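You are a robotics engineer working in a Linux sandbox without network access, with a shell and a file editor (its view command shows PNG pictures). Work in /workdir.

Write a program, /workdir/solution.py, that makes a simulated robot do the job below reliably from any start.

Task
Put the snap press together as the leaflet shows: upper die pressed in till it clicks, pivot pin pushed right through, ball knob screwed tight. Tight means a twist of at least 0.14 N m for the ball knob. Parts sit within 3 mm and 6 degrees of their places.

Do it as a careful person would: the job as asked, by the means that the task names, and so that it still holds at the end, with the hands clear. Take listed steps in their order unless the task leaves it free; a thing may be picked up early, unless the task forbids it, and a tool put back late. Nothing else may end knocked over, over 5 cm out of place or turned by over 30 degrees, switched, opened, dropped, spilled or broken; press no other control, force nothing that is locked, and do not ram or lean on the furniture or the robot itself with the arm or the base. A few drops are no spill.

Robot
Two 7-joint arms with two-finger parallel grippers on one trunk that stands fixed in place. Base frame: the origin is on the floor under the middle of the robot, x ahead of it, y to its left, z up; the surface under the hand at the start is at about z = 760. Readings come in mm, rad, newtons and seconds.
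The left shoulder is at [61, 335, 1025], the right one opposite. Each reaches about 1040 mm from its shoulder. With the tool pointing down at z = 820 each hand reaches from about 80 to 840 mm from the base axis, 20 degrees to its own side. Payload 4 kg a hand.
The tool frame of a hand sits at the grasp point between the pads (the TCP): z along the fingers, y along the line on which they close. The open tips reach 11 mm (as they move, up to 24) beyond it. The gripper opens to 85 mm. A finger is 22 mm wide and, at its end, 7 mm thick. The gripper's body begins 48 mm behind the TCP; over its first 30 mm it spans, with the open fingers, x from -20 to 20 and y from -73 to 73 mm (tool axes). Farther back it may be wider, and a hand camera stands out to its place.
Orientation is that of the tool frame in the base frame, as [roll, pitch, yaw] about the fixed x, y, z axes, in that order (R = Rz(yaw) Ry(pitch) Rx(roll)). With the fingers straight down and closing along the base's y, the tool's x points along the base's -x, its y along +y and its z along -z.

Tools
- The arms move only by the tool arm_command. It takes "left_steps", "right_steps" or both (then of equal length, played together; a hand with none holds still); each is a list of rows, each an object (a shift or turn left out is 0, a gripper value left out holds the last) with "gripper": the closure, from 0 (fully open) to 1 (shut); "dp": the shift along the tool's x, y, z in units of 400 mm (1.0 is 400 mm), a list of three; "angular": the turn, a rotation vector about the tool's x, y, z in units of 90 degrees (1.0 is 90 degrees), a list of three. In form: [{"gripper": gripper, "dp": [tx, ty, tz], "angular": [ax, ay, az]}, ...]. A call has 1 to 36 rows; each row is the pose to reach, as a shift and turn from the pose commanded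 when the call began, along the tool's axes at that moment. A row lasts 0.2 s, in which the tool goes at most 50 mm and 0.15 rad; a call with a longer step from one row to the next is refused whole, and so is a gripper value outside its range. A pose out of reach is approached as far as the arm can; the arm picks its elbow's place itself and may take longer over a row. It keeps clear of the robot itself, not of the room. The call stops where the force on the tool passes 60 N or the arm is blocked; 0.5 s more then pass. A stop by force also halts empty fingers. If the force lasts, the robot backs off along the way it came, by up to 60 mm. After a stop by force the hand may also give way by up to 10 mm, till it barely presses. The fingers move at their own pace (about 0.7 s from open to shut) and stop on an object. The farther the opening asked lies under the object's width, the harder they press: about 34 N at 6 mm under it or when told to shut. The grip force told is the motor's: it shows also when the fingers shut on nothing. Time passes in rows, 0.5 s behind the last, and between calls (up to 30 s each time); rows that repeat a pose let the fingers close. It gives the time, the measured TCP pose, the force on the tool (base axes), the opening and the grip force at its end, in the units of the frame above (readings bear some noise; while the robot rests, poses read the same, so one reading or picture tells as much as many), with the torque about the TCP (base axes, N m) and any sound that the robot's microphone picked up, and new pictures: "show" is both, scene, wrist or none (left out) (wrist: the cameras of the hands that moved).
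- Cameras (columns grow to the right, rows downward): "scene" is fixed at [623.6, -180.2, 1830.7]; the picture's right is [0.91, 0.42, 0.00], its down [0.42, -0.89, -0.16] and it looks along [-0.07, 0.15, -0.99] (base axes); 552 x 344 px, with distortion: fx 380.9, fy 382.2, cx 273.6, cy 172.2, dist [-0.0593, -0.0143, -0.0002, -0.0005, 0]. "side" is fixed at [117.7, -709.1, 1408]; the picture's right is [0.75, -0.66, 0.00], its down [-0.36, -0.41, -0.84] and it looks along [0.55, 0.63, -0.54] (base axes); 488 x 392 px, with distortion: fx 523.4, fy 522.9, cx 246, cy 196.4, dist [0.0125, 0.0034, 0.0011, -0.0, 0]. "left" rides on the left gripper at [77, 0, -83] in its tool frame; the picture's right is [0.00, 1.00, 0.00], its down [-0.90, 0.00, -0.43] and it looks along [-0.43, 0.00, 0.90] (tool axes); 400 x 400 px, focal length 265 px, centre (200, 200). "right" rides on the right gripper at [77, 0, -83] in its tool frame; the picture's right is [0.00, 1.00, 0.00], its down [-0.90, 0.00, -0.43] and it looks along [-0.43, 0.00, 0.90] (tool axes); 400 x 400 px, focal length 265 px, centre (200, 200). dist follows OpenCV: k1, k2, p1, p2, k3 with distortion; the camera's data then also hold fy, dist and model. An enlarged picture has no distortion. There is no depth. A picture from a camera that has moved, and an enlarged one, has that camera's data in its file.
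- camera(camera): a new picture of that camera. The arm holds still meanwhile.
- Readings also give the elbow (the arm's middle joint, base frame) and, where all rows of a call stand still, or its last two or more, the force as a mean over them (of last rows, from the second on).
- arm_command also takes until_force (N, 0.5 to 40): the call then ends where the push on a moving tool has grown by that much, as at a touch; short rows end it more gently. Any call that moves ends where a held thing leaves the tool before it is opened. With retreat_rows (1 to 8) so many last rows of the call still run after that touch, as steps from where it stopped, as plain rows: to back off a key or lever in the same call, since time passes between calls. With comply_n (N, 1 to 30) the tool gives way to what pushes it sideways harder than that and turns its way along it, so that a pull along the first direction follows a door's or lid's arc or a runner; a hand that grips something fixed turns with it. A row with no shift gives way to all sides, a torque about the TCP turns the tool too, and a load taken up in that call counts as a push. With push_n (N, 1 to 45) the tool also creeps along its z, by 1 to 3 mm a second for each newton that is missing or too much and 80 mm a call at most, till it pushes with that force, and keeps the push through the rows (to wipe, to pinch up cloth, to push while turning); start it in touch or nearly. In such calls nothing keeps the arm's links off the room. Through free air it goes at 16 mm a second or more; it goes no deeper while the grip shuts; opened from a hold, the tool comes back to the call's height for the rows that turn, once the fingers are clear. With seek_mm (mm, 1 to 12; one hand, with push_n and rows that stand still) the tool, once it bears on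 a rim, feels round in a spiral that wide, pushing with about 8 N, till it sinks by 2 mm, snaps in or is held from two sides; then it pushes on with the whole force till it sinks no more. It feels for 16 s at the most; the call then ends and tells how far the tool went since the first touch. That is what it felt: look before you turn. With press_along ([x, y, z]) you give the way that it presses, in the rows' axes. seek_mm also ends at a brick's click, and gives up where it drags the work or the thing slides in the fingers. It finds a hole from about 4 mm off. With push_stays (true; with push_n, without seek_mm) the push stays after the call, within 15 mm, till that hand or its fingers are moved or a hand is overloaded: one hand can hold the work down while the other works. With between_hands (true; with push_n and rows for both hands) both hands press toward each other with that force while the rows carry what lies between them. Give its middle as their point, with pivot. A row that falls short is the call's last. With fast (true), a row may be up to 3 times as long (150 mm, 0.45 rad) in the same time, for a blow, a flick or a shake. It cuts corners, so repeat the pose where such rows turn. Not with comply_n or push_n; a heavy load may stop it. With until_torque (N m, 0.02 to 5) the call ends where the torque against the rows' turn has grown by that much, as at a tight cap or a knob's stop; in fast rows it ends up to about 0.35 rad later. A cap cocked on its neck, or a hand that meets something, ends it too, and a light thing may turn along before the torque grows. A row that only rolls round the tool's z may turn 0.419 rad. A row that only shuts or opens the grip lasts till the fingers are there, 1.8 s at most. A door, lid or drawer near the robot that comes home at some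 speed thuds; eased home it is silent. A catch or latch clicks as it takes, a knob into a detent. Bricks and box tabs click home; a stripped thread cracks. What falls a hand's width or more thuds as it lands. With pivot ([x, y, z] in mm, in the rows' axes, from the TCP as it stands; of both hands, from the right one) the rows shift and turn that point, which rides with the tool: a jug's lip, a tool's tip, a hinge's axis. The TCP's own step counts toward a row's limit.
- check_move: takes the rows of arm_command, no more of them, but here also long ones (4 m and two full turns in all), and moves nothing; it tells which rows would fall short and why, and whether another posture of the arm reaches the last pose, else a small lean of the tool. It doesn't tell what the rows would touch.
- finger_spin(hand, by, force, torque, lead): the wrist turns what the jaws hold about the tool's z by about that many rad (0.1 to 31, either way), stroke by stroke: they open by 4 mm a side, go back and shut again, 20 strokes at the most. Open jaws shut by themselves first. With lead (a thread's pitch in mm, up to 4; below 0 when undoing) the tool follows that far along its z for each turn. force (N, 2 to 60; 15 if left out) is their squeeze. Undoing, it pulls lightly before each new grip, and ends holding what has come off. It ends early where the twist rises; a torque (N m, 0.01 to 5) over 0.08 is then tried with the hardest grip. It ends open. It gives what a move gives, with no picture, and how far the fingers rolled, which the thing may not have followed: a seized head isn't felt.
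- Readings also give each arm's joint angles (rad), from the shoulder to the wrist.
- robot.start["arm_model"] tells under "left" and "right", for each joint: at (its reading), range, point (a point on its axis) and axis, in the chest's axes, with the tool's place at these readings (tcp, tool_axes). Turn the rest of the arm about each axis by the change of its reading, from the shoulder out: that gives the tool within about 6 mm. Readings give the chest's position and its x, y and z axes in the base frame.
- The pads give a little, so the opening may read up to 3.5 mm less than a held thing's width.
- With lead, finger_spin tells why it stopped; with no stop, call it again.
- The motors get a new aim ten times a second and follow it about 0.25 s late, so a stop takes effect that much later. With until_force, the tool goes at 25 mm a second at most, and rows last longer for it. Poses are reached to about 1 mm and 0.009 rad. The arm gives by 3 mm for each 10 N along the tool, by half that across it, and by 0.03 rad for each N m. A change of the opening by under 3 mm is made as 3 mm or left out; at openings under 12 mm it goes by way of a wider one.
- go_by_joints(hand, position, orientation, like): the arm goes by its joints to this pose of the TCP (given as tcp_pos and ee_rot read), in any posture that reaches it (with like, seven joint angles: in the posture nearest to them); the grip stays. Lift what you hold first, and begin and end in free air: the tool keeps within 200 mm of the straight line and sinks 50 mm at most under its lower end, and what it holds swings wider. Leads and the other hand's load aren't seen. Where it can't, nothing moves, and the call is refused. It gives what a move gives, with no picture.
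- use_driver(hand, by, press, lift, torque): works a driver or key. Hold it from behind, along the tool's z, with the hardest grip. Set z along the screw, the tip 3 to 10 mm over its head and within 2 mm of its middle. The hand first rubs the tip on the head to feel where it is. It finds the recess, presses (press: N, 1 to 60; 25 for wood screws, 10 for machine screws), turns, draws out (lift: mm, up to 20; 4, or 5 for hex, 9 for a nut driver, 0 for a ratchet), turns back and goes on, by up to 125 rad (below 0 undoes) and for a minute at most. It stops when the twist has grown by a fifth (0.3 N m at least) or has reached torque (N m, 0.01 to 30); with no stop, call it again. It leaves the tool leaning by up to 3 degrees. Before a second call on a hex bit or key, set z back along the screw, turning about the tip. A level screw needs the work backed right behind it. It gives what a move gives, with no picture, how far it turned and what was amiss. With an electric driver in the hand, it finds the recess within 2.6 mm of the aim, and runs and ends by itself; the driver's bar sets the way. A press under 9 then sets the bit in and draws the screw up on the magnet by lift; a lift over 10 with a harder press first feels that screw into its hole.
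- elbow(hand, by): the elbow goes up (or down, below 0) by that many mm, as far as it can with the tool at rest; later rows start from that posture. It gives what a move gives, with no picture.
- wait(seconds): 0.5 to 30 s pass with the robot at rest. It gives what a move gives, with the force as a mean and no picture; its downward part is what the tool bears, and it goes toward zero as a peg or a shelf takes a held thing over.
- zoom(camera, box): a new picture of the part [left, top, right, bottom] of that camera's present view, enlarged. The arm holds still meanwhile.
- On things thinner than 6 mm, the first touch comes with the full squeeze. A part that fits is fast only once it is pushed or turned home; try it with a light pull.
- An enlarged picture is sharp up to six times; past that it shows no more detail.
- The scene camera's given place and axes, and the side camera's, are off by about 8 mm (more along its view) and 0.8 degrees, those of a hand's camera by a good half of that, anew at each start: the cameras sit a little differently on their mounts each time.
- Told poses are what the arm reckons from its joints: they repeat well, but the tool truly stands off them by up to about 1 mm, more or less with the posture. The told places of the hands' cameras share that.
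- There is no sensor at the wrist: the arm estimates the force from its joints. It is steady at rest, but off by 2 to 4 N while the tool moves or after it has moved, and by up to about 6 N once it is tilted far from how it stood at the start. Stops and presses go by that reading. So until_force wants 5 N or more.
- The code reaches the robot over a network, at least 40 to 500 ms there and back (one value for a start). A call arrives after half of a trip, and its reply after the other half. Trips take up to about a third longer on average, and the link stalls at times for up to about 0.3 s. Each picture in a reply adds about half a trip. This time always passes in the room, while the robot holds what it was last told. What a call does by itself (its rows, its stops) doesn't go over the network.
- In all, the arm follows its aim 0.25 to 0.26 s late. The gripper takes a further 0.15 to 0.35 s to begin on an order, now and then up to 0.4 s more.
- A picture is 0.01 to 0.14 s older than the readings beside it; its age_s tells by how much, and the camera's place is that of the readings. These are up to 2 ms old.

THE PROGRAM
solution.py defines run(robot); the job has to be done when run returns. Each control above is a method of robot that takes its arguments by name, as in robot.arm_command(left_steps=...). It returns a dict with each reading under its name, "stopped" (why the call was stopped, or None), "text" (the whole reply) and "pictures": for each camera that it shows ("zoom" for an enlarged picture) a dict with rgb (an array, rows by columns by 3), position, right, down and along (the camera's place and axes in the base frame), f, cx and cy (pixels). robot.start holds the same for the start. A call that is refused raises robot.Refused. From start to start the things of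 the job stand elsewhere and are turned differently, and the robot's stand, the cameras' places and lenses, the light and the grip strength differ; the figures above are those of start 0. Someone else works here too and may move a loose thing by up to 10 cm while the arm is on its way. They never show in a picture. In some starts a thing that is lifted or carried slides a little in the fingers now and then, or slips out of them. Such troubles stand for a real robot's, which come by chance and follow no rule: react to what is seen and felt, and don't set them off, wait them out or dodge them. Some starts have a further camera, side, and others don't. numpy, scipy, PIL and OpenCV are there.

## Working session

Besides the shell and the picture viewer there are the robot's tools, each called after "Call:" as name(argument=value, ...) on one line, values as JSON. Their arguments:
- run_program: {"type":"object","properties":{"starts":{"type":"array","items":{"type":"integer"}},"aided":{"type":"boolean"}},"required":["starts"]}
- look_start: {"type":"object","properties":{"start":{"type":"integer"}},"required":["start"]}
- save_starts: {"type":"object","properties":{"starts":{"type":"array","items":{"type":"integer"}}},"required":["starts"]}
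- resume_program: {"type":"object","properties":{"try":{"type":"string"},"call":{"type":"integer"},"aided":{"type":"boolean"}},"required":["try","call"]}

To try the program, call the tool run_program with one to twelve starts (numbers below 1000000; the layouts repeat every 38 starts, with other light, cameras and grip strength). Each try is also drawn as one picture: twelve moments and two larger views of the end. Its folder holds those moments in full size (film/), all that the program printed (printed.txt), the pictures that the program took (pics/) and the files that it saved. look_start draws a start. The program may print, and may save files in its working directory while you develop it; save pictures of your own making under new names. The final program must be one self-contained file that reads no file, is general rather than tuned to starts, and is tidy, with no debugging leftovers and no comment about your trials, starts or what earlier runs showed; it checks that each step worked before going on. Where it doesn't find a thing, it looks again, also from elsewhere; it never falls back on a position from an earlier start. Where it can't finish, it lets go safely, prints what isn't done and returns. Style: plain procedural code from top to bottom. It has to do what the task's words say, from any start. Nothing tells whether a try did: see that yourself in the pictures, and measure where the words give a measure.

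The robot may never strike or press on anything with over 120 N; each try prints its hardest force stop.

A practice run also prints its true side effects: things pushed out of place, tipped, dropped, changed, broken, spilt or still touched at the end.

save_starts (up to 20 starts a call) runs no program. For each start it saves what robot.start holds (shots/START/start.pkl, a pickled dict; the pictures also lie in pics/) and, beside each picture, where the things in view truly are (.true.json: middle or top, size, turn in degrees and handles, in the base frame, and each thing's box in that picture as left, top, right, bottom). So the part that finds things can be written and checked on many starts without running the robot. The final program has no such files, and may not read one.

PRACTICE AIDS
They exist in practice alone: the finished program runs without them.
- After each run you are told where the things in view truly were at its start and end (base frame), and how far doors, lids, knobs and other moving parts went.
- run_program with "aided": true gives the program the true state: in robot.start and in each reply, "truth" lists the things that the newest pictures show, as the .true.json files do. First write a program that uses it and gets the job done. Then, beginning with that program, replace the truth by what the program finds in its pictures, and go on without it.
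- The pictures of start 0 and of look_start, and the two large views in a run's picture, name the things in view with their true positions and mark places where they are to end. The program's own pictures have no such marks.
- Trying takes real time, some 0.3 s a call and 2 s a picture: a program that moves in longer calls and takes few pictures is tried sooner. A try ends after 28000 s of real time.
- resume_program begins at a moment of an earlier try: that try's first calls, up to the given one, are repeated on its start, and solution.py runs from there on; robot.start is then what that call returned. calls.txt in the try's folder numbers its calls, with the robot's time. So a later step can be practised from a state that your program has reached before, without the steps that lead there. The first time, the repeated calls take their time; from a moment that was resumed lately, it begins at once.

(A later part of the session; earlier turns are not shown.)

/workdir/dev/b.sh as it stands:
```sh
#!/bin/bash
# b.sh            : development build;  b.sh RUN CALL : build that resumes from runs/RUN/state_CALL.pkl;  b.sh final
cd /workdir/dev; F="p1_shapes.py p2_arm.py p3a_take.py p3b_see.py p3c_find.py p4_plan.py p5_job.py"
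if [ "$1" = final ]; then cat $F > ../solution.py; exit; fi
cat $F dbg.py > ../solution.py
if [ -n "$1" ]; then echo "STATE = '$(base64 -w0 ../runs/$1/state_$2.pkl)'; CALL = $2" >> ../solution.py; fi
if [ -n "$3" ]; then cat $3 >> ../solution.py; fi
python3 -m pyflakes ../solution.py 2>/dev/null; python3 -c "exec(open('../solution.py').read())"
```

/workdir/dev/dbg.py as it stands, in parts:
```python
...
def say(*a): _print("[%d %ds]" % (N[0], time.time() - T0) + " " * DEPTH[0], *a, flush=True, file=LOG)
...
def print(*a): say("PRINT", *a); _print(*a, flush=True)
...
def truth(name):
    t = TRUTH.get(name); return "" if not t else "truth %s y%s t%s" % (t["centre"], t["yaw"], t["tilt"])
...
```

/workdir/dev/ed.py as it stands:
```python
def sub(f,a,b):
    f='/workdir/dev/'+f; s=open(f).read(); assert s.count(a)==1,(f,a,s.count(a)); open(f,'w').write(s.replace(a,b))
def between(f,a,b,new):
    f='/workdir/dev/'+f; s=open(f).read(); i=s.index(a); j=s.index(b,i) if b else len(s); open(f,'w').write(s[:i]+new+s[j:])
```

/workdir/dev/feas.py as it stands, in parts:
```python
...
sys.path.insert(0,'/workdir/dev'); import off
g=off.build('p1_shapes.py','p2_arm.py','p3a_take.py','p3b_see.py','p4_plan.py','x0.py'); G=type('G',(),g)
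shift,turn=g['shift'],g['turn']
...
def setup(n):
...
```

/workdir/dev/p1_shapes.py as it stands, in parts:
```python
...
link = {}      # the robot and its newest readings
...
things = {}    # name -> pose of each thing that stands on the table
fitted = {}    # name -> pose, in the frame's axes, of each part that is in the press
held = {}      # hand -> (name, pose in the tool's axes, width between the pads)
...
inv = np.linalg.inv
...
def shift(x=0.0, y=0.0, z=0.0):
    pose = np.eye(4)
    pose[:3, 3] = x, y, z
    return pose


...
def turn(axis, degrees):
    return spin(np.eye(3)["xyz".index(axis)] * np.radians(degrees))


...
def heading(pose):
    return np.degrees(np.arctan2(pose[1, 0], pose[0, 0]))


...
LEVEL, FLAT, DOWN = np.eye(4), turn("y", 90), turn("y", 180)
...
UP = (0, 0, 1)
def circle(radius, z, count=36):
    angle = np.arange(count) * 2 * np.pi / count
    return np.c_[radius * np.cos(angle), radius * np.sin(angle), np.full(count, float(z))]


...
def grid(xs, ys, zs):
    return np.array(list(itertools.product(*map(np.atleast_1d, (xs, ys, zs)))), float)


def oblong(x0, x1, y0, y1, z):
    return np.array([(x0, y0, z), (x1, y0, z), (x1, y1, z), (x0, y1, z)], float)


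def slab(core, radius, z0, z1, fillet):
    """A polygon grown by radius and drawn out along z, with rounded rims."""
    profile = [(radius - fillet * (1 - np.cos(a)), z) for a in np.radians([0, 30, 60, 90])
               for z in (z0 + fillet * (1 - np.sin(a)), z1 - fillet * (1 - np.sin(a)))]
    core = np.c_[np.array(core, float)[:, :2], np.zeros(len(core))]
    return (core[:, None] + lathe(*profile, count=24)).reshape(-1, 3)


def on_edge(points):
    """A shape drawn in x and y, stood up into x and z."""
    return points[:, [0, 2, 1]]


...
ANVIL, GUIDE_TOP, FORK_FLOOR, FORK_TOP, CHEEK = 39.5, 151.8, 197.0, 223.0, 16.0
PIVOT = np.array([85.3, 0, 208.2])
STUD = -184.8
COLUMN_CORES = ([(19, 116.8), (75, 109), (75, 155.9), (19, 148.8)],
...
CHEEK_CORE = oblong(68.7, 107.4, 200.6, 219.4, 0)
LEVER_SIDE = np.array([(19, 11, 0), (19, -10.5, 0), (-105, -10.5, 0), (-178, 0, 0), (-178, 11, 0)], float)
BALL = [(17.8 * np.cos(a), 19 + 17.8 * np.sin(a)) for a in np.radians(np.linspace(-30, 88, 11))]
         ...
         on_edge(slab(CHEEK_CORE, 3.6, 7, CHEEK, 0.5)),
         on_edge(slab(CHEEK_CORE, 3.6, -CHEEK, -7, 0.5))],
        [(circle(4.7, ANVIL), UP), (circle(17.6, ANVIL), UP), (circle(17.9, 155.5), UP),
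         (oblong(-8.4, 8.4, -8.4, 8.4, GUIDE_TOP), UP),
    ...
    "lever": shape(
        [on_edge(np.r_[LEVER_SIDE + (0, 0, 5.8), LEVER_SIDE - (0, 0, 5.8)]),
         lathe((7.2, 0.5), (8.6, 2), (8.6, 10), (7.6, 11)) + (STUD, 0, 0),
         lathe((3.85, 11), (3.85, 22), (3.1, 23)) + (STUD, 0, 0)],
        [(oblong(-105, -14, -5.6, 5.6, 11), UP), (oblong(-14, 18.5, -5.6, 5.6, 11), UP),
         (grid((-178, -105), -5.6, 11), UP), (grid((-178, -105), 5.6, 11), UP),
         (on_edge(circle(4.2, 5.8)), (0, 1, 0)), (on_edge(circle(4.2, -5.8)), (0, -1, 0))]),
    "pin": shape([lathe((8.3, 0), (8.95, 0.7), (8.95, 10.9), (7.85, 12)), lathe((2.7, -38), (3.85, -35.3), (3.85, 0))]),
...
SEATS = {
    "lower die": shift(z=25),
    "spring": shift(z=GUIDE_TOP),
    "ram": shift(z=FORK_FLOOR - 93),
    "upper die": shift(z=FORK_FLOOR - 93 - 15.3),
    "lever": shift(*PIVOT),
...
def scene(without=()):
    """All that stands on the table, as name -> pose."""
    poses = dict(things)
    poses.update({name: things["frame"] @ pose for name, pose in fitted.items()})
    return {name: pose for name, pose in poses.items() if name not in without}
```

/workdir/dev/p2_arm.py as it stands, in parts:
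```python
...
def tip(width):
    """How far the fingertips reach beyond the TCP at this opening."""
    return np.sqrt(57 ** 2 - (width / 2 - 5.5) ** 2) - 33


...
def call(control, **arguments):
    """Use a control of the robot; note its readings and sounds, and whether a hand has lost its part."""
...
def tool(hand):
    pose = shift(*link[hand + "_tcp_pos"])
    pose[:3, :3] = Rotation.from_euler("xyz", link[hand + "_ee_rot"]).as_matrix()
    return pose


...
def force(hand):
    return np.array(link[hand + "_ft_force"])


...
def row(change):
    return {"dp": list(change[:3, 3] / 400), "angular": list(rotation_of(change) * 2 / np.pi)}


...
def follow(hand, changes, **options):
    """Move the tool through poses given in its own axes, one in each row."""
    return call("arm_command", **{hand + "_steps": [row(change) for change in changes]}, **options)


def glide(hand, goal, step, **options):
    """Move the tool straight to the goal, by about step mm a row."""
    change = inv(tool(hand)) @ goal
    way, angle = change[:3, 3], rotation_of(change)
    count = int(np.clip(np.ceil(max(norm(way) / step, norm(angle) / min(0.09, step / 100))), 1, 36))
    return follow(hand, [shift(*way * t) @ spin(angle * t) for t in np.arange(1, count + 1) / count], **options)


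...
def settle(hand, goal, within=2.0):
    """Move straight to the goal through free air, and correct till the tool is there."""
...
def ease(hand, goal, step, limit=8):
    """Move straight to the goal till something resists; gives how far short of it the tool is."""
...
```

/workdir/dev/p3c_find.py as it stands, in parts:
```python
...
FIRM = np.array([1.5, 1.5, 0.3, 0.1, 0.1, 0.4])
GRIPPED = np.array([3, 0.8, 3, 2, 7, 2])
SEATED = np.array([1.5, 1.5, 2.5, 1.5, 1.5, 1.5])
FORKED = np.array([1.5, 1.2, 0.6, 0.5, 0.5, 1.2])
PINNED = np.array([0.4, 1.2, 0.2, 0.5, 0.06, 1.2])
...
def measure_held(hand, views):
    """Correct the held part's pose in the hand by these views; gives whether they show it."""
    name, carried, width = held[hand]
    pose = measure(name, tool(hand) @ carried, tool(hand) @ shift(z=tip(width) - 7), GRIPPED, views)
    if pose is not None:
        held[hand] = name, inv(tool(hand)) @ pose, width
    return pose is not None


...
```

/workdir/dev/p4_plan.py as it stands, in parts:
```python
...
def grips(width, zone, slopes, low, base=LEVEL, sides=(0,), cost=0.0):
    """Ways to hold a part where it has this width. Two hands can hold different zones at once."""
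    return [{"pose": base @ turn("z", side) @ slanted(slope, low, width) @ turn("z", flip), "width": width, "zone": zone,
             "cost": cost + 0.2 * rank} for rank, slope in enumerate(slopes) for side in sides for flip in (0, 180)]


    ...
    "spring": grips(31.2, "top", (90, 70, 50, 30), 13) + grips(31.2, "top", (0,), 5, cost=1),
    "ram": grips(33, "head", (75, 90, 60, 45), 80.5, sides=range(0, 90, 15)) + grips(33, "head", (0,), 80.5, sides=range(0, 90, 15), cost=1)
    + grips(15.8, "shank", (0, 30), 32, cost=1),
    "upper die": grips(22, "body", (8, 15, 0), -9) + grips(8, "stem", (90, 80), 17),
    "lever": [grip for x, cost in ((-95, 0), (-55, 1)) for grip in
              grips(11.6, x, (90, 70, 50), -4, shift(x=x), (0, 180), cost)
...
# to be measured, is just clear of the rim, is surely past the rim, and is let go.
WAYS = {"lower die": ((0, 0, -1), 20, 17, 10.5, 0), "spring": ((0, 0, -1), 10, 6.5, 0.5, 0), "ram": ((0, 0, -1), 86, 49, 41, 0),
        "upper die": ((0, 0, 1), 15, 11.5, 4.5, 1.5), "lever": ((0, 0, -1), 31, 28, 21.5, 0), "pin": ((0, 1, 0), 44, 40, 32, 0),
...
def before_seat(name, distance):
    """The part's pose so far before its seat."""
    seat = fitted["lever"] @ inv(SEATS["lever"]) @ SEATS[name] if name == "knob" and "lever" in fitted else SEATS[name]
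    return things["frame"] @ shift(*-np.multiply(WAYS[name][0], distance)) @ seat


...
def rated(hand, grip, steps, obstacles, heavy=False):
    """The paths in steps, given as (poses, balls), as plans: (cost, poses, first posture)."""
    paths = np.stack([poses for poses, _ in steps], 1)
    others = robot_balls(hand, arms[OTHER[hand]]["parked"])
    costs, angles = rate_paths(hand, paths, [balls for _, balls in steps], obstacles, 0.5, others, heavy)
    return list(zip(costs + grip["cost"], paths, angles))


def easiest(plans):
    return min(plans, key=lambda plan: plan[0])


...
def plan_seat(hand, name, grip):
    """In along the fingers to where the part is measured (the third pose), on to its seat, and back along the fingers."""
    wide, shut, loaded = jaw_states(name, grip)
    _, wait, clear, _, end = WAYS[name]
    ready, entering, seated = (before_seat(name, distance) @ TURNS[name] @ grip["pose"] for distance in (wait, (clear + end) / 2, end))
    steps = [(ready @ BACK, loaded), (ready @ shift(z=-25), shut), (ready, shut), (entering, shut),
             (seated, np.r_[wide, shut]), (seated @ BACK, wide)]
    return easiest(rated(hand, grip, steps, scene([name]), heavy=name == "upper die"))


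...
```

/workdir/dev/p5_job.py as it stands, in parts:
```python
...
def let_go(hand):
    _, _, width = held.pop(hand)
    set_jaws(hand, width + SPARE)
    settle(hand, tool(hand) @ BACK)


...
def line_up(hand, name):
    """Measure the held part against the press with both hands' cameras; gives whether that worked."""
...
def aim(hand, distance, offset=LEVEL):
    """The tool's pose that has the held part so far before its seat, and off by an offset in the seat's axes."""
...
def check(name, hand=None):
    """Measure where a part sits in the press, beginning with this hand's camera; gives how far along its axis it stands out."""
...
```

View /tmp/a.png

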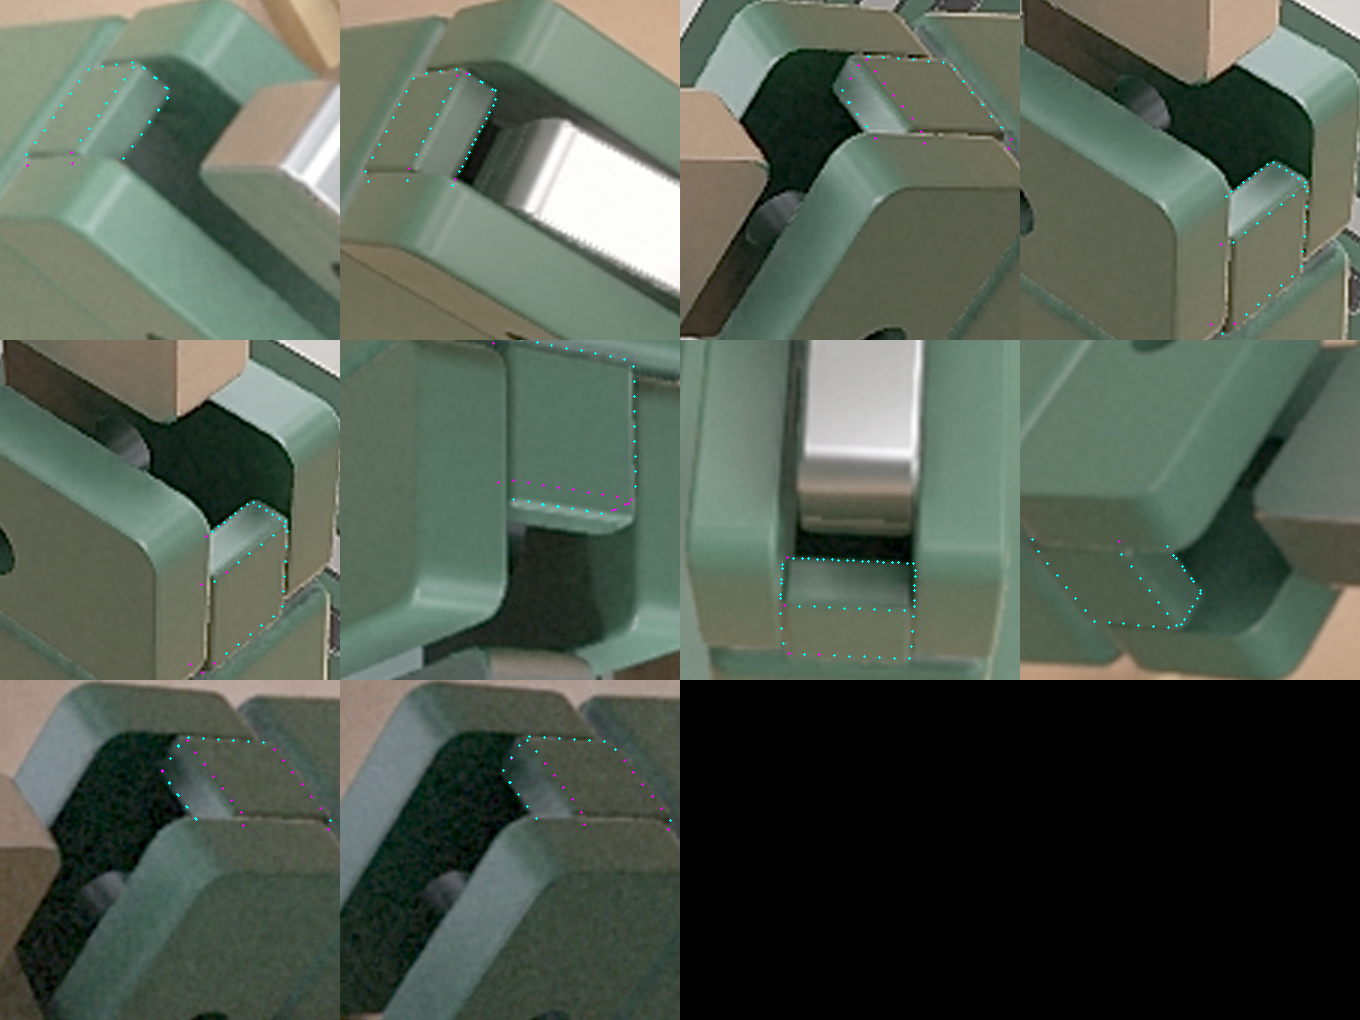

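```bash
cd /workdir/dev; mkdir -p old34; cp p[1-5]*.py dbg.py old34/; python3 - <<'E'
from ed import *
between('p1_shapes.py','LEVER_SIDE =','BALL =','''LEVER_SIDE = np.array([(17.2, 11, 0), (19.2, 10.2, 0), (20, 8.2, 0), (20, -7.7, 0), (19.2, -9.7, 0), (17.2, -10.5, 0),
                       (-105, -10.5, 0), (-178, 0.3, 0), (-178, 11, 0)])
''')
sub('p1_shapes.py','STUD = -184.8','STUD = -185.0')
sub('p1_shapes.py','LEVER_SIDE + (0, 0, 5.8), LEVER_SIDE - (0, 0, 5.8)','LEVER_SIDE + (0, 0, 5.7), LEVER_SIDE - (0, 0, 5.7)')
sub('p1_shapes.py','[(oblong(-105, -14, -5.6, 5.6, 11), UP), (oblong(-14, 18.5, -5.6, 5.6, 11), UP),','[(oblong(-105, -16.4, -5.6, 5.6, 11), UP), (oblong(-16.4, 18.1, -5.6, 5.6, 11), UP),')
sub('p1_shapes.py','(on_edge(circle(4.2, 5.8)), (0, 1, 0)), (on_edge(circle(4.2, -5.8)), (0, -1, 0))','(on_edge(circle(4.5, 5.7)), (0, 1, 0)), (on_edge(circle(4.5, -5.7)), (0, -1, 0))')
sub('p1_shapes.py','''         on_edge(slab(CHEEK_CORE, 3.6, -CHEEK, -7, 0.5))],
''','''         on_edge(slab(CHEEK_CORE, 3.6, -CHEEK, -7, 0.5)),
         grid((106, 111.2), (-7, 7), (FORK_FLOOR, 210.7))],
''')
between('p4_plan.py','    "ram": grips(33','    "upper die": grips','''    "ram": grips(15.8, "shank", (30, 20, 10, 0), 45) + grips(33, "head", (90, 60, 30, 0), 80.5, sides=(0, 30, 60), cost=1),
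''')
sub('p4_plan.py','((-95, 0), (-55, 1))','((-95, 0), (-46, 1))')
sub('p4_plan.py','"ram": ((0, 0, -1), 86, 49, 41, 0)','"ram": ((0, 0, -1), 86, 49, 41, 37)')
E
cat > f2.py <<'E'
import sys; sys.path.insert(0,'/workdir/dev')
from feas import *
for n in range(20):
    if not setup(n): continue
    for k in ('lower die','spring'): g['things'].pop(k); g['fitted'][k]=g['SEATS'][k]
    name='ram'; out=''
    for h in ('left','right'):
        out+=' '+h[0]+':'
        for gr in g['GRIPS'][name][:8]:
            a=g['plan_pick'](h,name,g['things'][name],gr)[0]; b=g['plan_seat'](h,name,gr)[0]
            out+=' %s/%s'%tuple('-' if np.isinf(x) else '%.0f'%x for x in (a,b))
    print(n,out,flush=True)
E
python3 f2.py
```

```text
0  l: 0/- 0/- 1/- 2/- 1/- -/- 3/- -/- r: 0/1 0/1 0/2 1/2 0/3 -/3 2/3 -/3
1  l: 0/1 0/1 0/2 1/2 0/2 -/2 2/3 -/3 r: 0/2 0/2 0/2 1/2 0/3 -/3 2/4 -/4
2  l: 1/1 1/1 1/1 2/1 1/1 -/1 3/2 -/2 r: -/1 -/1 -/1 -/1 -/2 -/2 -/2 -/2
3  l: 0/1 0/1 1/1 3/1 2/1 -/1 -/2 -/2 r: 0/1 0/1 0/1 -/1 1/1 -/1 -/2 -/2
4  l: 0/1 0/1 0/1 1/1 1/1 -/1 2/2 -/2 r: 0/2 0/2 0/2 1/2 0/3 -/3 2/- -/-
5  l: 1/1 1/1 1/1 -/1 1/1 -/1 -/2 -/2 r: 2/1 2/1 2/1 -/1 3/1 -/1 -/2 -/2
6  l: 0/1 0/1 0/1 1/1 1/1 -/1 4/2 -/2 r: 0/1 0/1 0/1 1/1 0/1 -/1 -/2 -/2
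7  l: 0/1 0/1 1/2 1/2 1/2 -/3 -/3 -/3 r: 0/1 0/1 0/1 1/1 0/2 -/2 -/2 -/2
8  l: 0/1 0/1 0/2 1/2 0/3 -/3 2/- -/- r: 0/1 0/1 0/1 1/1 0/1 -/1 -/2 -/2
9  l: 0/1 0/1 1/1 1/1 1/1 -/1 3/2 -/2 r: -/1 -/1 -/1 -/1 -/1 -/1 -/2 -/2
10  l: 1/1 1/1 1/1 2/1 2/1 -/1 3/2 -/2 r: -/1 -/1 -/1 -/1 -/2 -/2 -/2 -/2
12  l: 0/1 0/1 0/1 1/1 1/2 -/2 2/2 -/2 r: 0/1 0/1 0/2 1/2 1/2 -/2 2/3 -/3
13  l: 0/1 0/1 1/1 1/1 1/1 -/1 3/2 -/2 r: 1/1 1/1 0/1 1/1 1/2 -/2 3/3 -/3
14  l: 0/1 0/1 1/2 1/2 2/3 -/3 4/3 -/3 r: 0/1 0/1 0/1 1/1 0/2 -/2 2/2 -/2
15  l: 1/1 1/1 1/1 2/1 1/1 -/1 2/2 -/2 r: 0/1 0/1 0/2 1/2 0/2 -/2 3/3 -/3
16  l: 1/1 1/1 1/1 2/1 1/2 -/2 3/2 -/2 r: -/1 -/1 -/1 -/1 -/1 -/1 -/2 -/2
17  l: 0/1 0/1 0/1 1/1 1/1 -/1 2/2 -/2 r: 2/1 2/1 2/1 3/1 2/2 -/2 -/2 -/2
18  l: 0/1 0/1 1/1 2/1 2/2 -/1 3/2 -/2 r: 0/2 0/2 0/2 1/2 0/3 -/3 2/3 -/3
19  l: 0/1 0/1 0/1 1/1 0/2 -/2 3/2 -/2 r: 0/2 0/2 0/3 -/3 0/- -/- -/- -/-
```

```bash
cd /workdir/dev; grep -E "===== ram" ../runs/034_start5[0-7]/log.txt | head -12; cat x3.py | head -30
python3 - <<'E'
from ed import *
sub('p4_plan.py','''    return easiest(rated(hand, grip, steps, scene([name]), heavy=name == "upper die"))
''','''    cost, path, angles = easiest(rated(hand, grip, steps, scene([name]), heavy=name == "upper die"))
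    return (np.inf if name == "ram" and grip["width"] > 20 else cost), path, angles
''')
E
cat > x10.py <<'E'


class Done(Exception): pass
def set_in(hand, name):
    link["verbose"] = 0
    line_up(hand, name)
    def tipxy():
        P = inv(before_seat(name, 47.8)) @ tool(hand) @ held[hand][1]; return P[:3, 3]
    settle(hand, aim(hand, 86), 0.4)
    ease(hand, aim(hand, 49), 3)
    pts = [(0, 0)] + [(x, 0) for x in (0.4, 0.8, 1.2, 1.6, 2.2, -0.4, -0.8, -1.2, -1.6, -2.2)] + [(0, y) for y in (0.4, 0.8, 1.2, 1.6, 2.2, -0.4, -0.8, -1.2, -1.6, -2.2)] + [(x, y) for x in (-.6, .6) for y in (-.6, .6)]
    for x, y in pts:
        settle(hand, aim(hand, 49, shift(x, y)), 0.2)
        f0 = force(hand); a = tipxy()
        r = glide(hand, aim(hand, 41, shift(x, y)), 1, until_force=8)
        say("probe %.1f %.1f" % (x, y), "from", a, "to", tipxy(), "F", things["frame"][:3, :3].T @ (force(hand) - f0), bool(r["stopped"]))
    for w in (1, 2, -1, -2):
        settle(hand, aim(hand, 49, turn("z", w)), 0.2)
        f0 = force(hand); a = tipxy()
        r = glide(hand, aim(hand, 41, turn("z", w)), 1, until_force=8)
        say("yaw %.1f" % w, "from", a, "to", tipxy(), "F", things["frame"][:3, :3].T @ (force(hand) - f0), bool(r["stopped"]))
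    settle(hand, aim(hand, 49), 0.2); settle(hand, aim(hand, 86), 0.4)
    line_up(hand, name)
    settle(hand, aim(hand, 86), 0.4); ease(hand, aim(hand, 49), 3); settle(hand, aim(hand, 49), 0.2)
    say("final", ease(hand, aim(hand, 37), 1), tipxy())
    let_go(hand); fitted[name] = SEATS[name]; check(name, hand)
    raise Done
_r2 = run
def run(robot):
    try: _r2(robot)
    except Done: pass
E
```

```text
../runs/034_start50/log.txt:[262 498s] ===== ram
../runs/034_start51/log.txt:[261 492s] ===== ram
../runs/034_start52/log.txt:[308 664s] ===== ram
../runs/034_start52/log.txt:[349 732s] ===== ram
../runs/034_start52/log.txt:[393 807s] ===== ram
../runs/034_start53/log.txt:[295 612s] ===== ram
../runs/034_start54/log.txt:[295 614s] ===== ram
../runs/034_start55/log.txt:[264 573s] ===== ram
../runs/034_start56/log.txt:[235 505s] ===== ram
../runs/034_start57/log.txt:[394 771s] ===== ram

class Done(BaseException): pass
def finish():
  try:
    cost, path, angles, hand, grip = min(((*plan_strokes(hand, grip), hand, grip) for hand in HANDS for grip in GRIPS["knob"]), key=lambda plan: plan[0])
    say("grip", hand, grip["zone"])
    park(OTHER[hand])
    set_jaws(hand, grip["width"] + SPARE)
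    go(hand, path[0], angles)
    start = shift(*last_look(hand, "knob")[:2, 3] - before_seat("knob", 3)[:2, 3]) @ path[1]
    reach_in(hand, "knob", start)
    close_on(hand, "knob", grip["width"])
    start = shift(*-things["frame"][:3, 1] * fitted["knob"][1, 3]) @ start
    settle(hand, start, 0.4)
    axis = inv(grip["pose"])
    set_jaws(hand, grip["width"] + SPARE)
    def arc(a, b):
        return [row(inv(tool(hand)) @ start @ axis @ turn("z", -angle) @ shift(z=-angle / 150) @ inv(axis)) for angle in np.linspace(a, b, 2 + int(abs(a - b) / 7.6))[1:]]
    def stroke(a, b, under, tell=True):
        back = arc(heading(start @ inv(tool(hand))), a)
        r = call("arm_command", **{hand + "_steps": back + [{**back[-1], **jaws(35.6 - under)}] * 2 + arc(a, b)})
        t0, f0, ff, op, p0 = np.array(link[hand + "_wrist_torque"]), force(hand), link[hand + "_finger_force"], opening(hand), tool(hand)
        set_jaws(hand, grip["width"] + SPARE)
        dt = t0 - link[hand + "_wrist_torque"]
        if tell: say(a, b, under, "at %.1f" % heading(start @ inv(p0)), "ff", ff, op, "dT", dt, "tz %.2f" % (dt @ tool(hand)[:3, 2]), "abs %.2f" % (t0 @ p0[:3, 2]), "dF", things["frame"][:3, :3].T @ (f0 - force(hand)), link["heard"][-30:])
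        return dt[2]
    q = say
    for k in range(21): stroke(0, 90, 35, False)
    for k in range(26): stroke(30 * (k % 3), 30 * (k % 3) + 30, 35)
    for under in (4, 6, 35): stroke(30, 40, under); stroke(40, 50, under); stroke(50, 60, under)
```

```bash
cd /workdir/dev; ./b.sh 034_start51 261 x10.py
```

```text
(no output)
```

Call:
resume_program(try="034_start51", call=261, aided=true)

```text
start 51: the program ran to its end; ended at 817 s after 291 calls; force stops 0; side effects: none; picture: runs/035_start51/film.png
truly, at the start (base frame, mm): snap press frame middle [676.0, -90.0, 872.0], turned -87.0 degrees; lower die middle [759.0, 158.0, 786.0], turned -94.0 degrees; return spring middle [586.0, 178.0, 776.0], turned 46.0 degrees; square ram middle [763.0, 203.0, 812.0], turned -94.0 degrees; press lever middle [405.0, -191.0, 768.0], turned 64.0 degrees; pivot pin middle [701.0, -276.0, 778.0], turned -69.0 degrees; upper die middle [642.0, 72.0, 772.0], turned -127.0 degrees; ball knob middle [756.0, 113.0, 804.0], turned -94.0 degrees; lever rest middle [473.0, -222.0, 768.0], turned -108.0 degrees
truly, at the end (base frame, mm): snap press frame middle [676.0, -90.0, 872.0], turned -87.0 degrees; lower die middle [674.0, -60.0, 801.0], turned -100.0 degrees; return spring middle [676.0, -60.0, 928.0], turned -27.0 degrees; square ram middle [675.0, -59.0, 910.0], turned 3.0 degrees; press lever middle [405.0, -191.0, 768.0], turned 64.0 degrees; pivot pin middle [701.0, -276.0, 778.0], turned -69.0 degrees; upper die middle [642.0, 72.0, 772.0], turned -127.0 degrees; ball knob middle [793.0, 121.0, 804.0], turned -169.0 degrees; die rack middle [782.0, 165.0, 779.0], turned -76.0 degrees; lever rest middle [473.0, -222.0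, 768.0], turned -108.0 degrees; pin cradle middle [709.0, -273.0, 769.0], turned -69.0 degrees; snap press leaflet middle [960.0, 50.0, 893.0], turned -108.0 degrees
```

```bash
cd /workdir/runs; cut -c1-200 035_start51/log.txt
```

```text
[262 327s] ===== ram
[274 342s]  v01_r_ram [770.8 209.4 812.4] z[0. 0. 1.] sup 0.94 truth [770.0, 209.0, 812.0] y-76.0 t180
[274 343s]  examine ram [770. 204. 812.] True
[274 343s]  plan left shank slope 29 cost 0.6 35
[281 353s]  last_look left ram [-0.55 -0.81  0.38]
[283 356s]  ease l went 31.5 short 0.71 F [ 1.19  1.95 -0.7 ]
[289 359s]  grip left ram 24.8 -> 16.0 [ 1.5 -2.6  1.4]
[328 421s]  v02_m_ram moved [-0.36 -0.69 -0.46] [-0.8 -0.1  0.7] sup [0.98 0.81 0.92] [0.84 0.91 0.91] frame moved [-0.3  0.1] 
[336 432s]  probe 0.0 0.0 from [0.04 0.06 1.37] to [-0.03  0.76 -2.59] F [-0.29 -1.79  7.3 ] False
[342 439s]  probe 0.4 0.0 from [-0.15  0.    2.31] to [ 0.42 -0.06 -2.59] F [ 0.44 -1.12  5.7 ] True
[348 445s]  probe 0.8 0.0 from [0.49 0.99 0.29] to [ 0.96  0.07 -2.41] F [-1.21 -0.04  6.3 ] False
[354 452s]  probe 1.2 0.0 from [1.   0.05 1.51] to [ 1.45 -0.17 -2.71] F [-2.51  0.02  6.  ] False
[360 458s]  probe 1.6 0.0 from [1.09 0.59 1.07] to [ 1.61 -0.26 -2.56] F [-2.36  1.01  6.5 ] False
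[366 467s]  probe 2.2 0.0 from [1.33 0.58 1.82] to [ 1.52 -0.08 -2.5 ] F [-2.99  0.44  6.9 ] False
[372 474s]  probe -0.4 0.0 from [-0.42 -0.21  1.91] to [ 0.32 -0.5  -6.71] F [-0.3   0.01  1.6 ] False
[378 480s]  probe -0.8 0.0 from [-0.68  0.33  1.  ] to [-0.98  0.1  -2.59] F [ 0.48 -0.42  3.3 ] False
[384 487s]  probe -1.2 0.0 from [-0.38  0.06  1.87] to [-0.59  0.12 -2.51] F [-0.66 -1.17  4.8 ] True
[390 495s]  probe -1.6 0.0 from [-1.94 -0.48  0.34] to [-2.29  0.55  0.24] F [-0.92 -0.46  1.1 ] True
[396 503s]  probe -2.2 0.0 from [-1.36  0.62  1.03] to [-1.91 -0.49  0.47] F [-1.    0.05  1.6 ] True
[402 510s]  probe 0.0 0.4 from [-0.37  0.1   1.1 ] to [ 0.53  0.42 -2.62] F [-0.28 -1.59  6.6 ] False
[408 517s]  probe 0.0 0.8 from [0.69 0.85 0.76] to [ 0.33  0.62 -2.53] F [-0.4  -2.08  7.3 ] False
[414 525s]  probe 0.0 1.2 from [-0.1   1.13  0.47] to [ 0.47  0.71 -2.73] F [-1.5   0.17  6.8 ] False
[420 533s]  probe 0.0 1.6 from [-0.24  1.38  1.5 ] to [ 0.32  0.76 -2.79] F [-0.23 -0.49  4.5 ] True
[426 543s]  probe 0.0 2.2 from [-0.2   0.99  0.57] to [ 0.14  0.95 -2.78] F [-0.   -4.21  6.  ] False
[432 550s]  probe 0.0 -0.4 from [-0.26 -0.75  0.94] to [ 0.33 -0.4  -2.52] F [-1.76 -1.22  6.7 ] False
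[438 557s]  probe 0.0 -0.8 from [-0.47 -0.8   1.  ] to [ 0.13 -0.36 -2.73] F [-2.07 -1.41  7.3 ] False
[444 564s]  probe 0.0 -1.2 from [-0.75 -1.13  1.39] to [-0.1  -1.28 -2.67] F [1.45 1.13 3.8 ] True
[450 572s]  probe 0.0 -1.6 from [ 0.69 -1.73  1.5 ] to [ 0.1  -1.27 -2.78] F [ 2.59 -0.32  4.2 ] True
[456 579s]  probe 0.0 -2.2 from [-0.31 -1.95  1.44] to [ 0.13 -1.28 -2.83] F [-1.88  0.49  5.8 ] True
[462 585s]  probe -0.6 -0.6 from [-1.49 -1.24  1.  ] to [-0.48 -0.28 -2.64] F [-0.51 -0.08  5.6 ] False
[468 593s]  probe -0.6 0.6 from [-0.25  0.69  1.41] to [-0.47  0.72 -2.81] F [-1.42 -0.33  5.1 ] True
[474 599s]  probe 0.6 -0.6 from [ 0.42 -0.63  1.2 ] to [ 0.53  0.46 -2.84] F [-0.64  1.43  7.1 ] False
[480 606s]  probe 0.6 0.6 from [1.53 0.01 1.75] to [ 0.94  0.57 -2.66] F [1.86 1.21 3.7 ] True
[486 612s]  yaw 1.0 from [0.55 0.11 0.52] to [-0.19  0.62 -2.65] F [-0.09  0.4   7.4 ] False
[492 618s]  yaw 2.0 from [-0.27  0.37  0.64] to [-0.16  0.56 -2.69] F [ 0.64 -1.33  4.9 ] False
[498 624s]  yaw -1.0 from [-0.35 -0.49  1.02] to [-0.23  0.12 -2.7 ] F [-1.91 -0.01  5.5 ] True
[504 631s]  yaw -2.0 from [-0.13  0.99  1.62] to [ 0.12 -0.75 -7.34] F [ 0.33 -1.42  1.9 ] False
[525 657s]  v03_m_ram moved [ 0.61 -0.04 -0.05] [-0.5  0.1  0.1] sup [0.97 0.89 0.94] [0.89 0.91 0.95] frame moved [-0.1  0.1] 
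[537 672s]  ease l went 2.9 short 8.80 F [0.94 0.76 0.4 ]
[537 672s]  final 8.79773959134274 [-0.02  0.76 -1.95]
[552 690s]  v04_m_ram moved [-0.2  -0.07 -0.47] [-0.4  0.2 -0. ] sup [0.99 0.94] [0.92 0.87] frame moved [ 0.2 -0.1] 
[552 690s]  check ram -0.41 d[-0.32 -0.02 -0.41] tilt[0.2 0.4] yaw 0.2 truth [675.0, -59.0, 910.0] y3.0 t180
```

```bash
cd /workdir/dev; cat > x10.py <<'E'


class Done(Exception): pass
def set_in(hand, name):
    link["verbose"] = 0
    line_up(hand, name)
    def tipxy():
        P = inv(before_seat(name, 47.8)) @ tool(hand) @ held[hand][1]; return P[:3, 3]
    def F(f0): return things["frame"][:3, :3].T @ (force(hand) - f0)
    def start(x, y):
        settle(hand, aim(hand, 49, shift(x, y)), 1); f0 = force(hand)
        glide(hand, aim(hand, 44.5, shift(x, y)), 1, until_force=8); say("start", x, y, tipxy(), F(f0)); return f0
    settle(hand, aim(hand, 86), 0.4)
    ease(hand, aim(hand, 49), 3)
    pts = [(0, .6), (.8, 0), (-.6, .4), (.6, .6), (0, 0)]
    for radius, depth in ((1.5, 42), (1.2, 41), (2, 42.5)):
      for x, y in pts:
        f0 = start(x, y)
        for rep in range(3):
            if tipxy()[2] < -4: break
            t = np.arange(1, 31) / 30
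            offs = [shift(*turn("z", 360 * 3.3 * u + 100 * rep)[:3, 0] * radius * np.sin(np.pi * u ** 1.5) ** 0.7) for u in t * 0.9999]
            r = follow(hand, [inv(tool(hand)) @ aim(hand, depth, o) for o in offs])
            say("  spiral", radius, depth, tipxy(), F(f0), r["stopped"])
    settle(hand, aim(hand, 49), 0.5); settle(hand, aim(hand, 86), 0.4)
    line_up(hand, name)
    settle(hand, aim(hand, 86), 0.4); ease(hand, aim(hand, 49), 3)
    for x, y in pts:
        f0 = start(x, y)
        r = call("arm_command", **{hand + "_steps": [row(LEVEL)] * 2}, push_n=6, seek_mm=2, press_along=list(np.array((0, 0, -1.)) @ tool(hand)[:3, :3]))
        say("  seek", tipxy(), F(f0), r["stopped"], [l for l in r["text"].splitlines() if "touch" in l or "seek" in l or "sank" in l])
    settle(hand, aim(hand, 49), 0.5); settle(hand, aim(hand, 86), 0.4)
    line_up(hand, name)
    raise Done
_r2 = run
def run(robot):
    try: _r2(robot)
    except Done: pass
E
./b.sh 034_start51 261 x10.py
```

```text
(no output)
```

Call:
resume_program(try="034_start51", call=261, aided=true)

```text
start 51: the program ran to its end; ended at 962 s after 229 calls; force stops 0; side effects: press ram is still touched; picture: runs/036_start51/film.png
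truly, at the start (base frame, mm): snap press frame middle [676.0, -90.0, 872.0], turned -87.0 degrees; lower die middle [759.0, 158.0, 786.0], turned -94.0 degrees; return spring middle [586.0, 178.0, 776.0], turned 46.0 degrees; square ram middle [763.0, 203.0, 812.0], turned -94.0 degrees; press lever middle [405.0, -191.0, 768.0], turned 64.0 degrees; pivot pin middle [701.0, -276.0, 778.0], turned -69.0 degrees; upper die middle [642.0, 72.0, 772.0], turned -127.0 degrees; ball knob middle [756.0, 113.0, 804.0], turned -94.0 degrees; lever rest middle [473.0, -222.0, 768.0], turned -108.0 degrees
truly, at the end (base frame, mm): snap press frame middle [676.0, -90.0, 872.0], turned -87.0 degrees; lower die middle [674.0, -59.0, 801.0], turned -100.0 degrees; return spring middle [674.0, -58.0, 928.0], turned -27.0 degrees; square ram middle [675.0, -59.0, 997.0], turned 5.0 degrees; press lever middle [405.0, -191.0, 768.0], turned 64.0 degrees; pivot pin middle [701.0, -276.0, 778.0], turned -69.0 degrees; upper die middle [642.0, 72.0, 772.0], turned -127.0 degrees; ball knob middle [793.0, 121.0, 804.0], turned -169.0 degrees; pin cradle middle [709.0, -273.0, 769.0], turned -69.0 degrees; die rack middle [782.0, 165.0, 779.0], turned -76.0 degrees; lever rest middle [473.0, -222.0, 768.0], turned -108.0 degrees; snap press leaflet middle [960.0, 50.0, 893.0], turned -108.0 degrees
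```

```bash
cd /workdir/runs; cut -c1-260 036_start51/log.txt
```

```text
[262 0s] ===== ram
[274 14s]  v01_r_ram [771.  209.6 812.5] z[-0.  0.  1.] sup 0.96 truth [770.0, 209.0, 812.0] y-76.0 t180
[274 14s]  examine ram [770. 204. 812.] True
[274 15s]  plan left shank slope 29 cost 0.6 35
[281 24s]  last_look left ram [-1.06 -1.11  0.31]
[285 27s]  ease l went 31.0 short 1.39 F [ 3.07  3.66 -1.2 ]
[291 31s]  grip left ram 24.8 -> 16.0 [ 2.9 -3.4  0.9]
[329 97s]  v02_m_ram moved [-0.24 -0.44  0.49] [-1.1  0.   0.8] sup [0.98 0.79 0.94] [0.92 0.89 0.96] frame moved [-0.2  0.3] 
[335 106s]  start 0 0.6 [ 0.08  0.79 -2.35] [-0.55  1.13  1.7 ]
[336 117s]    spiral 1.5 42 [-0.34  0.11 -2.41] [-1.26 -1.24  5.8 ] None
[337 126s]    spiral 1.5 42 [-0.05  0.58 -2.29] [-1.28 -1.64  7.6 ] None
[338 136s]    spiral 1.5 42 [-0.07  0.54 -2.33] [-2.72 -0.17 12.1 ] None
[344 146s]  start 0.8 0 [ 1.46 -0.77 -2.15] [ 2.08 -0.4   3.6 ]
[345 157s]    spiral 1.5 42 [ 1.46  0.34 -2.11] [ 1.6  -2.08  8.  ] None
[346 168s]    spiral 1.5 42 [ 1.01  0.44 -2.49] [ 0.41 -3.82 13.8 ] None
[347 178s]    spiral 1.5 42 [ 0.77  0.69 -2.41] [ 1.59 -2.18 14.6 ] None
[352 186s]  start -0.6 0.4 [ 0.14  0.36 -2.39] [ 1.54 -1.18  2.4 ]
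[353 198s]    spiral 1.5 42 [ 0.31  0.27 -2.55] [ 0.16 -0.71  8.2 ] None
[354 211s]    spiral 1.5 42 [ 0.32  0.27 -2.61] [1.81 0.21 8.2 ] None
[355 222s]    spiral 1.5 42 [ 0.48  0.23 -2.52] [-0.28 -1.59 12.4 ] None
[361 231s]  start 0.6 0.6 [ 1.03  0.15 -2.32] [-0.91 -0.16  3.7 ]
[362 241s]    spiral 1.5 42 [ 0.36  0.18 -2.71] [1.33 0.74 6.9 ] None
[363 251s]    spiral 1.5 42 [ 0.39  0.13 -2.62] [ 0.85 -0.94 10.6 ] None
[364 261s]    spiral 1.5 42 [ 0.37  0.19 -2.76] [ 2.68 -0.43 12.2 ] None
[370 271s]  start 0 0 [ 0.18 -0.89 -2.67] [-0.46 -1.28  3.2 ]
[371 282s]    spiral 1.5 42 [ 0.42  0.01 -2.62] [-1.16 -1.24  6.4 ] None
[372 294s]    spiral 1.5 42 [ 0.38  0.14 -2.74] [-1.31 -2.14  8.8 ] None
[373 305s]    spiral 1.5 42 [ 0.36  0.08 -2.65] [-1.75 -3.02 12.6 ] None
[379 316s]  start 0 0.6 [0.23 1.04 0.11] [-1.38  0.57  4.9 ]
[380 327s]    spiral 1.2 41 [0.04 1.11 0.46] [-0.83  1.54  9.6 ] None
[381 337s]    spiral 1.2 41 [0.23 1.3  0.32] [-0.83 -0.36 16.5 ] None
[382 346s]    spiral 1.2 41 [0.33 1.23 0.27] [-0.96 -1.05 22.4 ] None
[388 353s]  start 0.8 0 [ 0.35 -1.18 -0.18] [-0.99 -3.86  3.7 ]
[389 362s]    spiral 1.2 41 [ 0.82 -1.05 -0.29] [-0.9  -6.06  9.  ] None
[390 371s]    spiral 1.2 41 [ 1.59  1.65 -7.06] [-1.23 -4.64  7.6 ] None
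[396 380s]  start -0.6 0.4 [-0.7   0.52 -3.76] [ 0.17 -0.61 -1.4 ]
[397 386s]    spiral 1.2 41 [ 0.49 -0.03 -6.38] [-0.76 -1.16 -0.2 ] None
[399 389s]  start 0.6 0.6 [ 0.08  1.01 -4.12] [-0.02 -0.4   2.1 ]
[401 391s]  start 0 0 [ 0.47  0.8  -3.52] [ 0.08 -0.4   2.  ]
[402 398s]    spiral 1.2 41 [-0.42 -0.36 -6.62] [-0.11 -0.29  0.5 ] None
[404 400s]  start 0 0.6 [ 0.46  0.53 -3.94] [-1.8   0.09  2.  ]
[405 410s]    spiral 2 42.5 [-0.17  0.03 -4.92] [-1.75  1.19  1.8 ] None
[407 412s]  start 0.8 0 [ 0.55 -0.44 -3.55] [ 0.65 -0.93  1.4 ]
[408 421s]    spiral 2 42.5 [ 0.13  0.36 -5.88] [-0.04  1.2   1.3 ] None
[410 424s]  start -0.6 0.4 [-0.23  0.57 -4.08] [0.32 0.39 1.1 ]
[413 428s]  start 0.6 0.6 [ 0.27  0.83 -3.79] [-0.85 -0.96  1.5 ]
[414 437s]    spiral 2 42.5 [-0.18  0.53 -4.52] [ 1.15 -0.96  1.4 ] None
[418 441s]  start 0 0 [ 0.12 -0.14 -3.73] [ 1.39 -0.17 -0.3 ]
[419 451s]    spiral 2 42.5 [-0.71 -0.12 -5.19] [-0.73 -0.67 -0.4 ] None
[442 481s]  v03_m_ram moved [ 5.93 -0.17 -5.21] [-0.4  3.3  0. ] sup [0.97 0.78 0.93] [0.75 0.91 0.96] frame moved [-0.2  0.2] 
[448 489s]  ease l went 34.6 short 2.48 F [ 0.32 -1.72 -1.3 ]
[451 493s]  start 0 0.6 [-0.15 -0.58 -2.73] [1.5  0.03 2.1 ]
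[452 511s]  STOPPED arm_command stopped in row 2 (left hand): it sank and bears again, or is held from two sides; the commanded pose is now the measured one
[452 511s]    seek [ 1.23 -0.49 -5.71] [3.73 0.52 1.7 ] stopped in row 2 (left hand): it sank and bears again, or is held from two sides; the commanded pose is now the measured one ['the left tool went since the first touch: [-2.4, 0.7, -3.4]', 'stopped in row
[456 518s]  start 0.8 0 [ 1.18  0.28 -2.74] [-0.23 -0.69  2.7 ]
[457 541s]  STOPPED arm_command stopped in row 2 (left hand): it sank and bears again, or is held from two sides; the commanded pose is now the measured one
[457 541s]    seek [ 1.3  -0.34 -5.51] [0.62 0.47 3.6 ] stopped in row 2 (left hand): it sank and bears again, or is held from two sides; the commanded pose is now the measured one ['the left tool went since the first touch: [-2.7, 1.9, -3.3]', 'stopped in row
[459 546s]  start -0.6 0.4 [-0.07  0.5  -2.72] [ 0.01 -1.9   6.2 ]
[460 576s]    seek [-0.29 -0.08 -2.72] [ 1.66 -2.98  7.6 ] None ['the left tool went since the first touch: [-0.7, 0.1, 0.1]']
[465 584s]  start 0.6 0.6 [ 0.45  0.8  -2.63] [-0.01 -0.3   0.2 ]
[466 617s]    seek [ 0.43  0.25 -5.89] [3.93 2.62 4.9 ] None ['the left tool went since the first touch: [-3.0, 0.7, -3.8]']
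[471 626s]  start 0 0 [ 1.12  0.42 -2.78] [ 1.84 -1.39  3.3 ]
[472 660s]    seek [ 1.09  0.43 -5.82] [-1.87 -1.51  6.9 ] None ['the left tool went since the first touch: [-0.9, 0.2, -3.4]']
[490 687s]  v04_m_ram moved [ 0.94 -0.06  0.18] [ 0.2 -0.8  0. ] sup [0.97 0.79 0.95] [0.85 0.8  0.94] frame moved [-0.2  0.1] 
```

```bash
cd /workdir/dev; python3 - <<'E'
from ed import *
sub('p3c_find.py','''GRIPPED = np.array([3, 0.8, 3, 2, 7, 2])
''','''GRIPPED = np.array([3, 0.8, 3, 2, 7, 2])
CLAMPED = np.array([3, 0.5, 3, 0.1, 7, 0.1])
''')
sub('p3c_find.py','''tool(hand) @ shift(z=tip(width) - 7), GRIPPED, views)''','''tool(hand) @ shift(z=tip(width) - 7), CLAMPED if name == "ram" else GRIPPED, views)''')
E
cat > x10.py <<'E'


class Done(Exception): pass
def set_in(hand, name):
    link["verbose"] = 0
    line_up(hand, name)
    def tipxy():
        P = inv(before_seat(name, 47.8)) @ tool(hand) @ held[hand][1]; return P[:3, 3], round((heading(P) + 45) % 90 - 45, 1), np.degrees(P[:2, 2]).round(1)
    settle(hand, aim(hand, 86), 0.4)
    say(truth("ram"), truth("frame"), heading(things["frame"]), heading(tool(hand) @ held[hand][1]))
    ease(hand, aim(hand, 49), 3)
    pts = [(0, 0, 0), (0, 0, 0)] + [(x, y, 0) for x, y in ((.5, 0), (-.5, 0), (0, .5), (0, -.5), (1, 0), (-1, 0), (0, 1), (0, -1), (1.6, 0), (0, 1.6))] + [(0, 0, w) for w in (1, 1, -1, -1, 2, -2, -2, -3)]
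    for x, y, w in pts:
        o = shift(x, y) @ turn("z", w)
        settle(hand, aim(hand, 49, o), 0.6)
        f0 = force(hand); a = tipxy()
        r = glide(hand, aim(hand, 41, o), 1, until_force=8)
        say("probe %.1f %.1f %d" % (x, y, w), "from", *a, "to", *tipxy(), "F", things["frame"][:3, :3].T @ (force(hand) - f0), bool(r["stopped"]))
    settle(hand, aim(hand, 49), 0.6); settle(hand, aim(hand, 86), 0.6)
    line_up(hand, name)
    raise Done
_r2 = run
def run(robot):
    try: _r2(robot)
    except Done: pass
E
./b.sh 034_start51 261 x10.py
```

```text
(no output)
```

Call:
resume_program(try="034_start51", call=261, aided=true)

```text
start 51: the program ran to its end; ended at 686 s after 171 calls; force stops 0; side effects: press ram is still touched; picture: runs/037_start51/film.png
truly, at the start (base frame, mm): snap press frame middle [676.0, -90.0, 872.0], turned -87.0 degrees; lower die middle [759.0, 158.0, 786.0], turned -94.0 degrees; return spring middle [586.0, 178.0, 776.0], turned 46.0 degrees; square ram middle [763.0, 203.0, 812.0], turned -94.0 degrees; press lever middle [405.0, -191.0, 768.0], turned 64.0 degrees; pivot pin middle [701.0, -276.0, 778.0], turned -69.0 degrees; upper die middle [642.0, 72.0, 772.0], turned -127.0 degrees; ball knob middle [756.0, 113.0, 804.0], turned -94.0 degrees; lever rest middle [473.0, -222.0, 768.0], turned -108.0 degrees
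truly, at the end (base frame, mm): snap press frame middle [676.0, -90.0, 872.0], turned -87.0 degrees; lower die middle [674.0, -60.0, 801.0], turned -100.0 degrees; return spring middle [674.0, -60.0, 928.0], turned -26.0 degrees; square ram middle [674.0, -60.0, 996.0], turned 3.0 degrees; press lever middle [405.0, -191.0, 768.0], turned 64.0 degrees; pivot pin middle [701.0, -276.0, 778.0], turned -69.0 degrees; upper die middle [642.0, 72.0, 772.0], turned -127.0 degrees; ball knob middle [793.0, 121.0, 804.0], turned -168.0 degrees; pin cradle middle [709.0, -273.0, 769.0], turned -69.0 degrees; lever rest middle [473.0, -222.0, 768.0], turned -108.0 degrees; die rack middle [781.0, 165.0, 779.0], turned -75.0 degrees; snap press leaflet middle [960.0, 50.0, 893.0], turned -108.0 degrees
```

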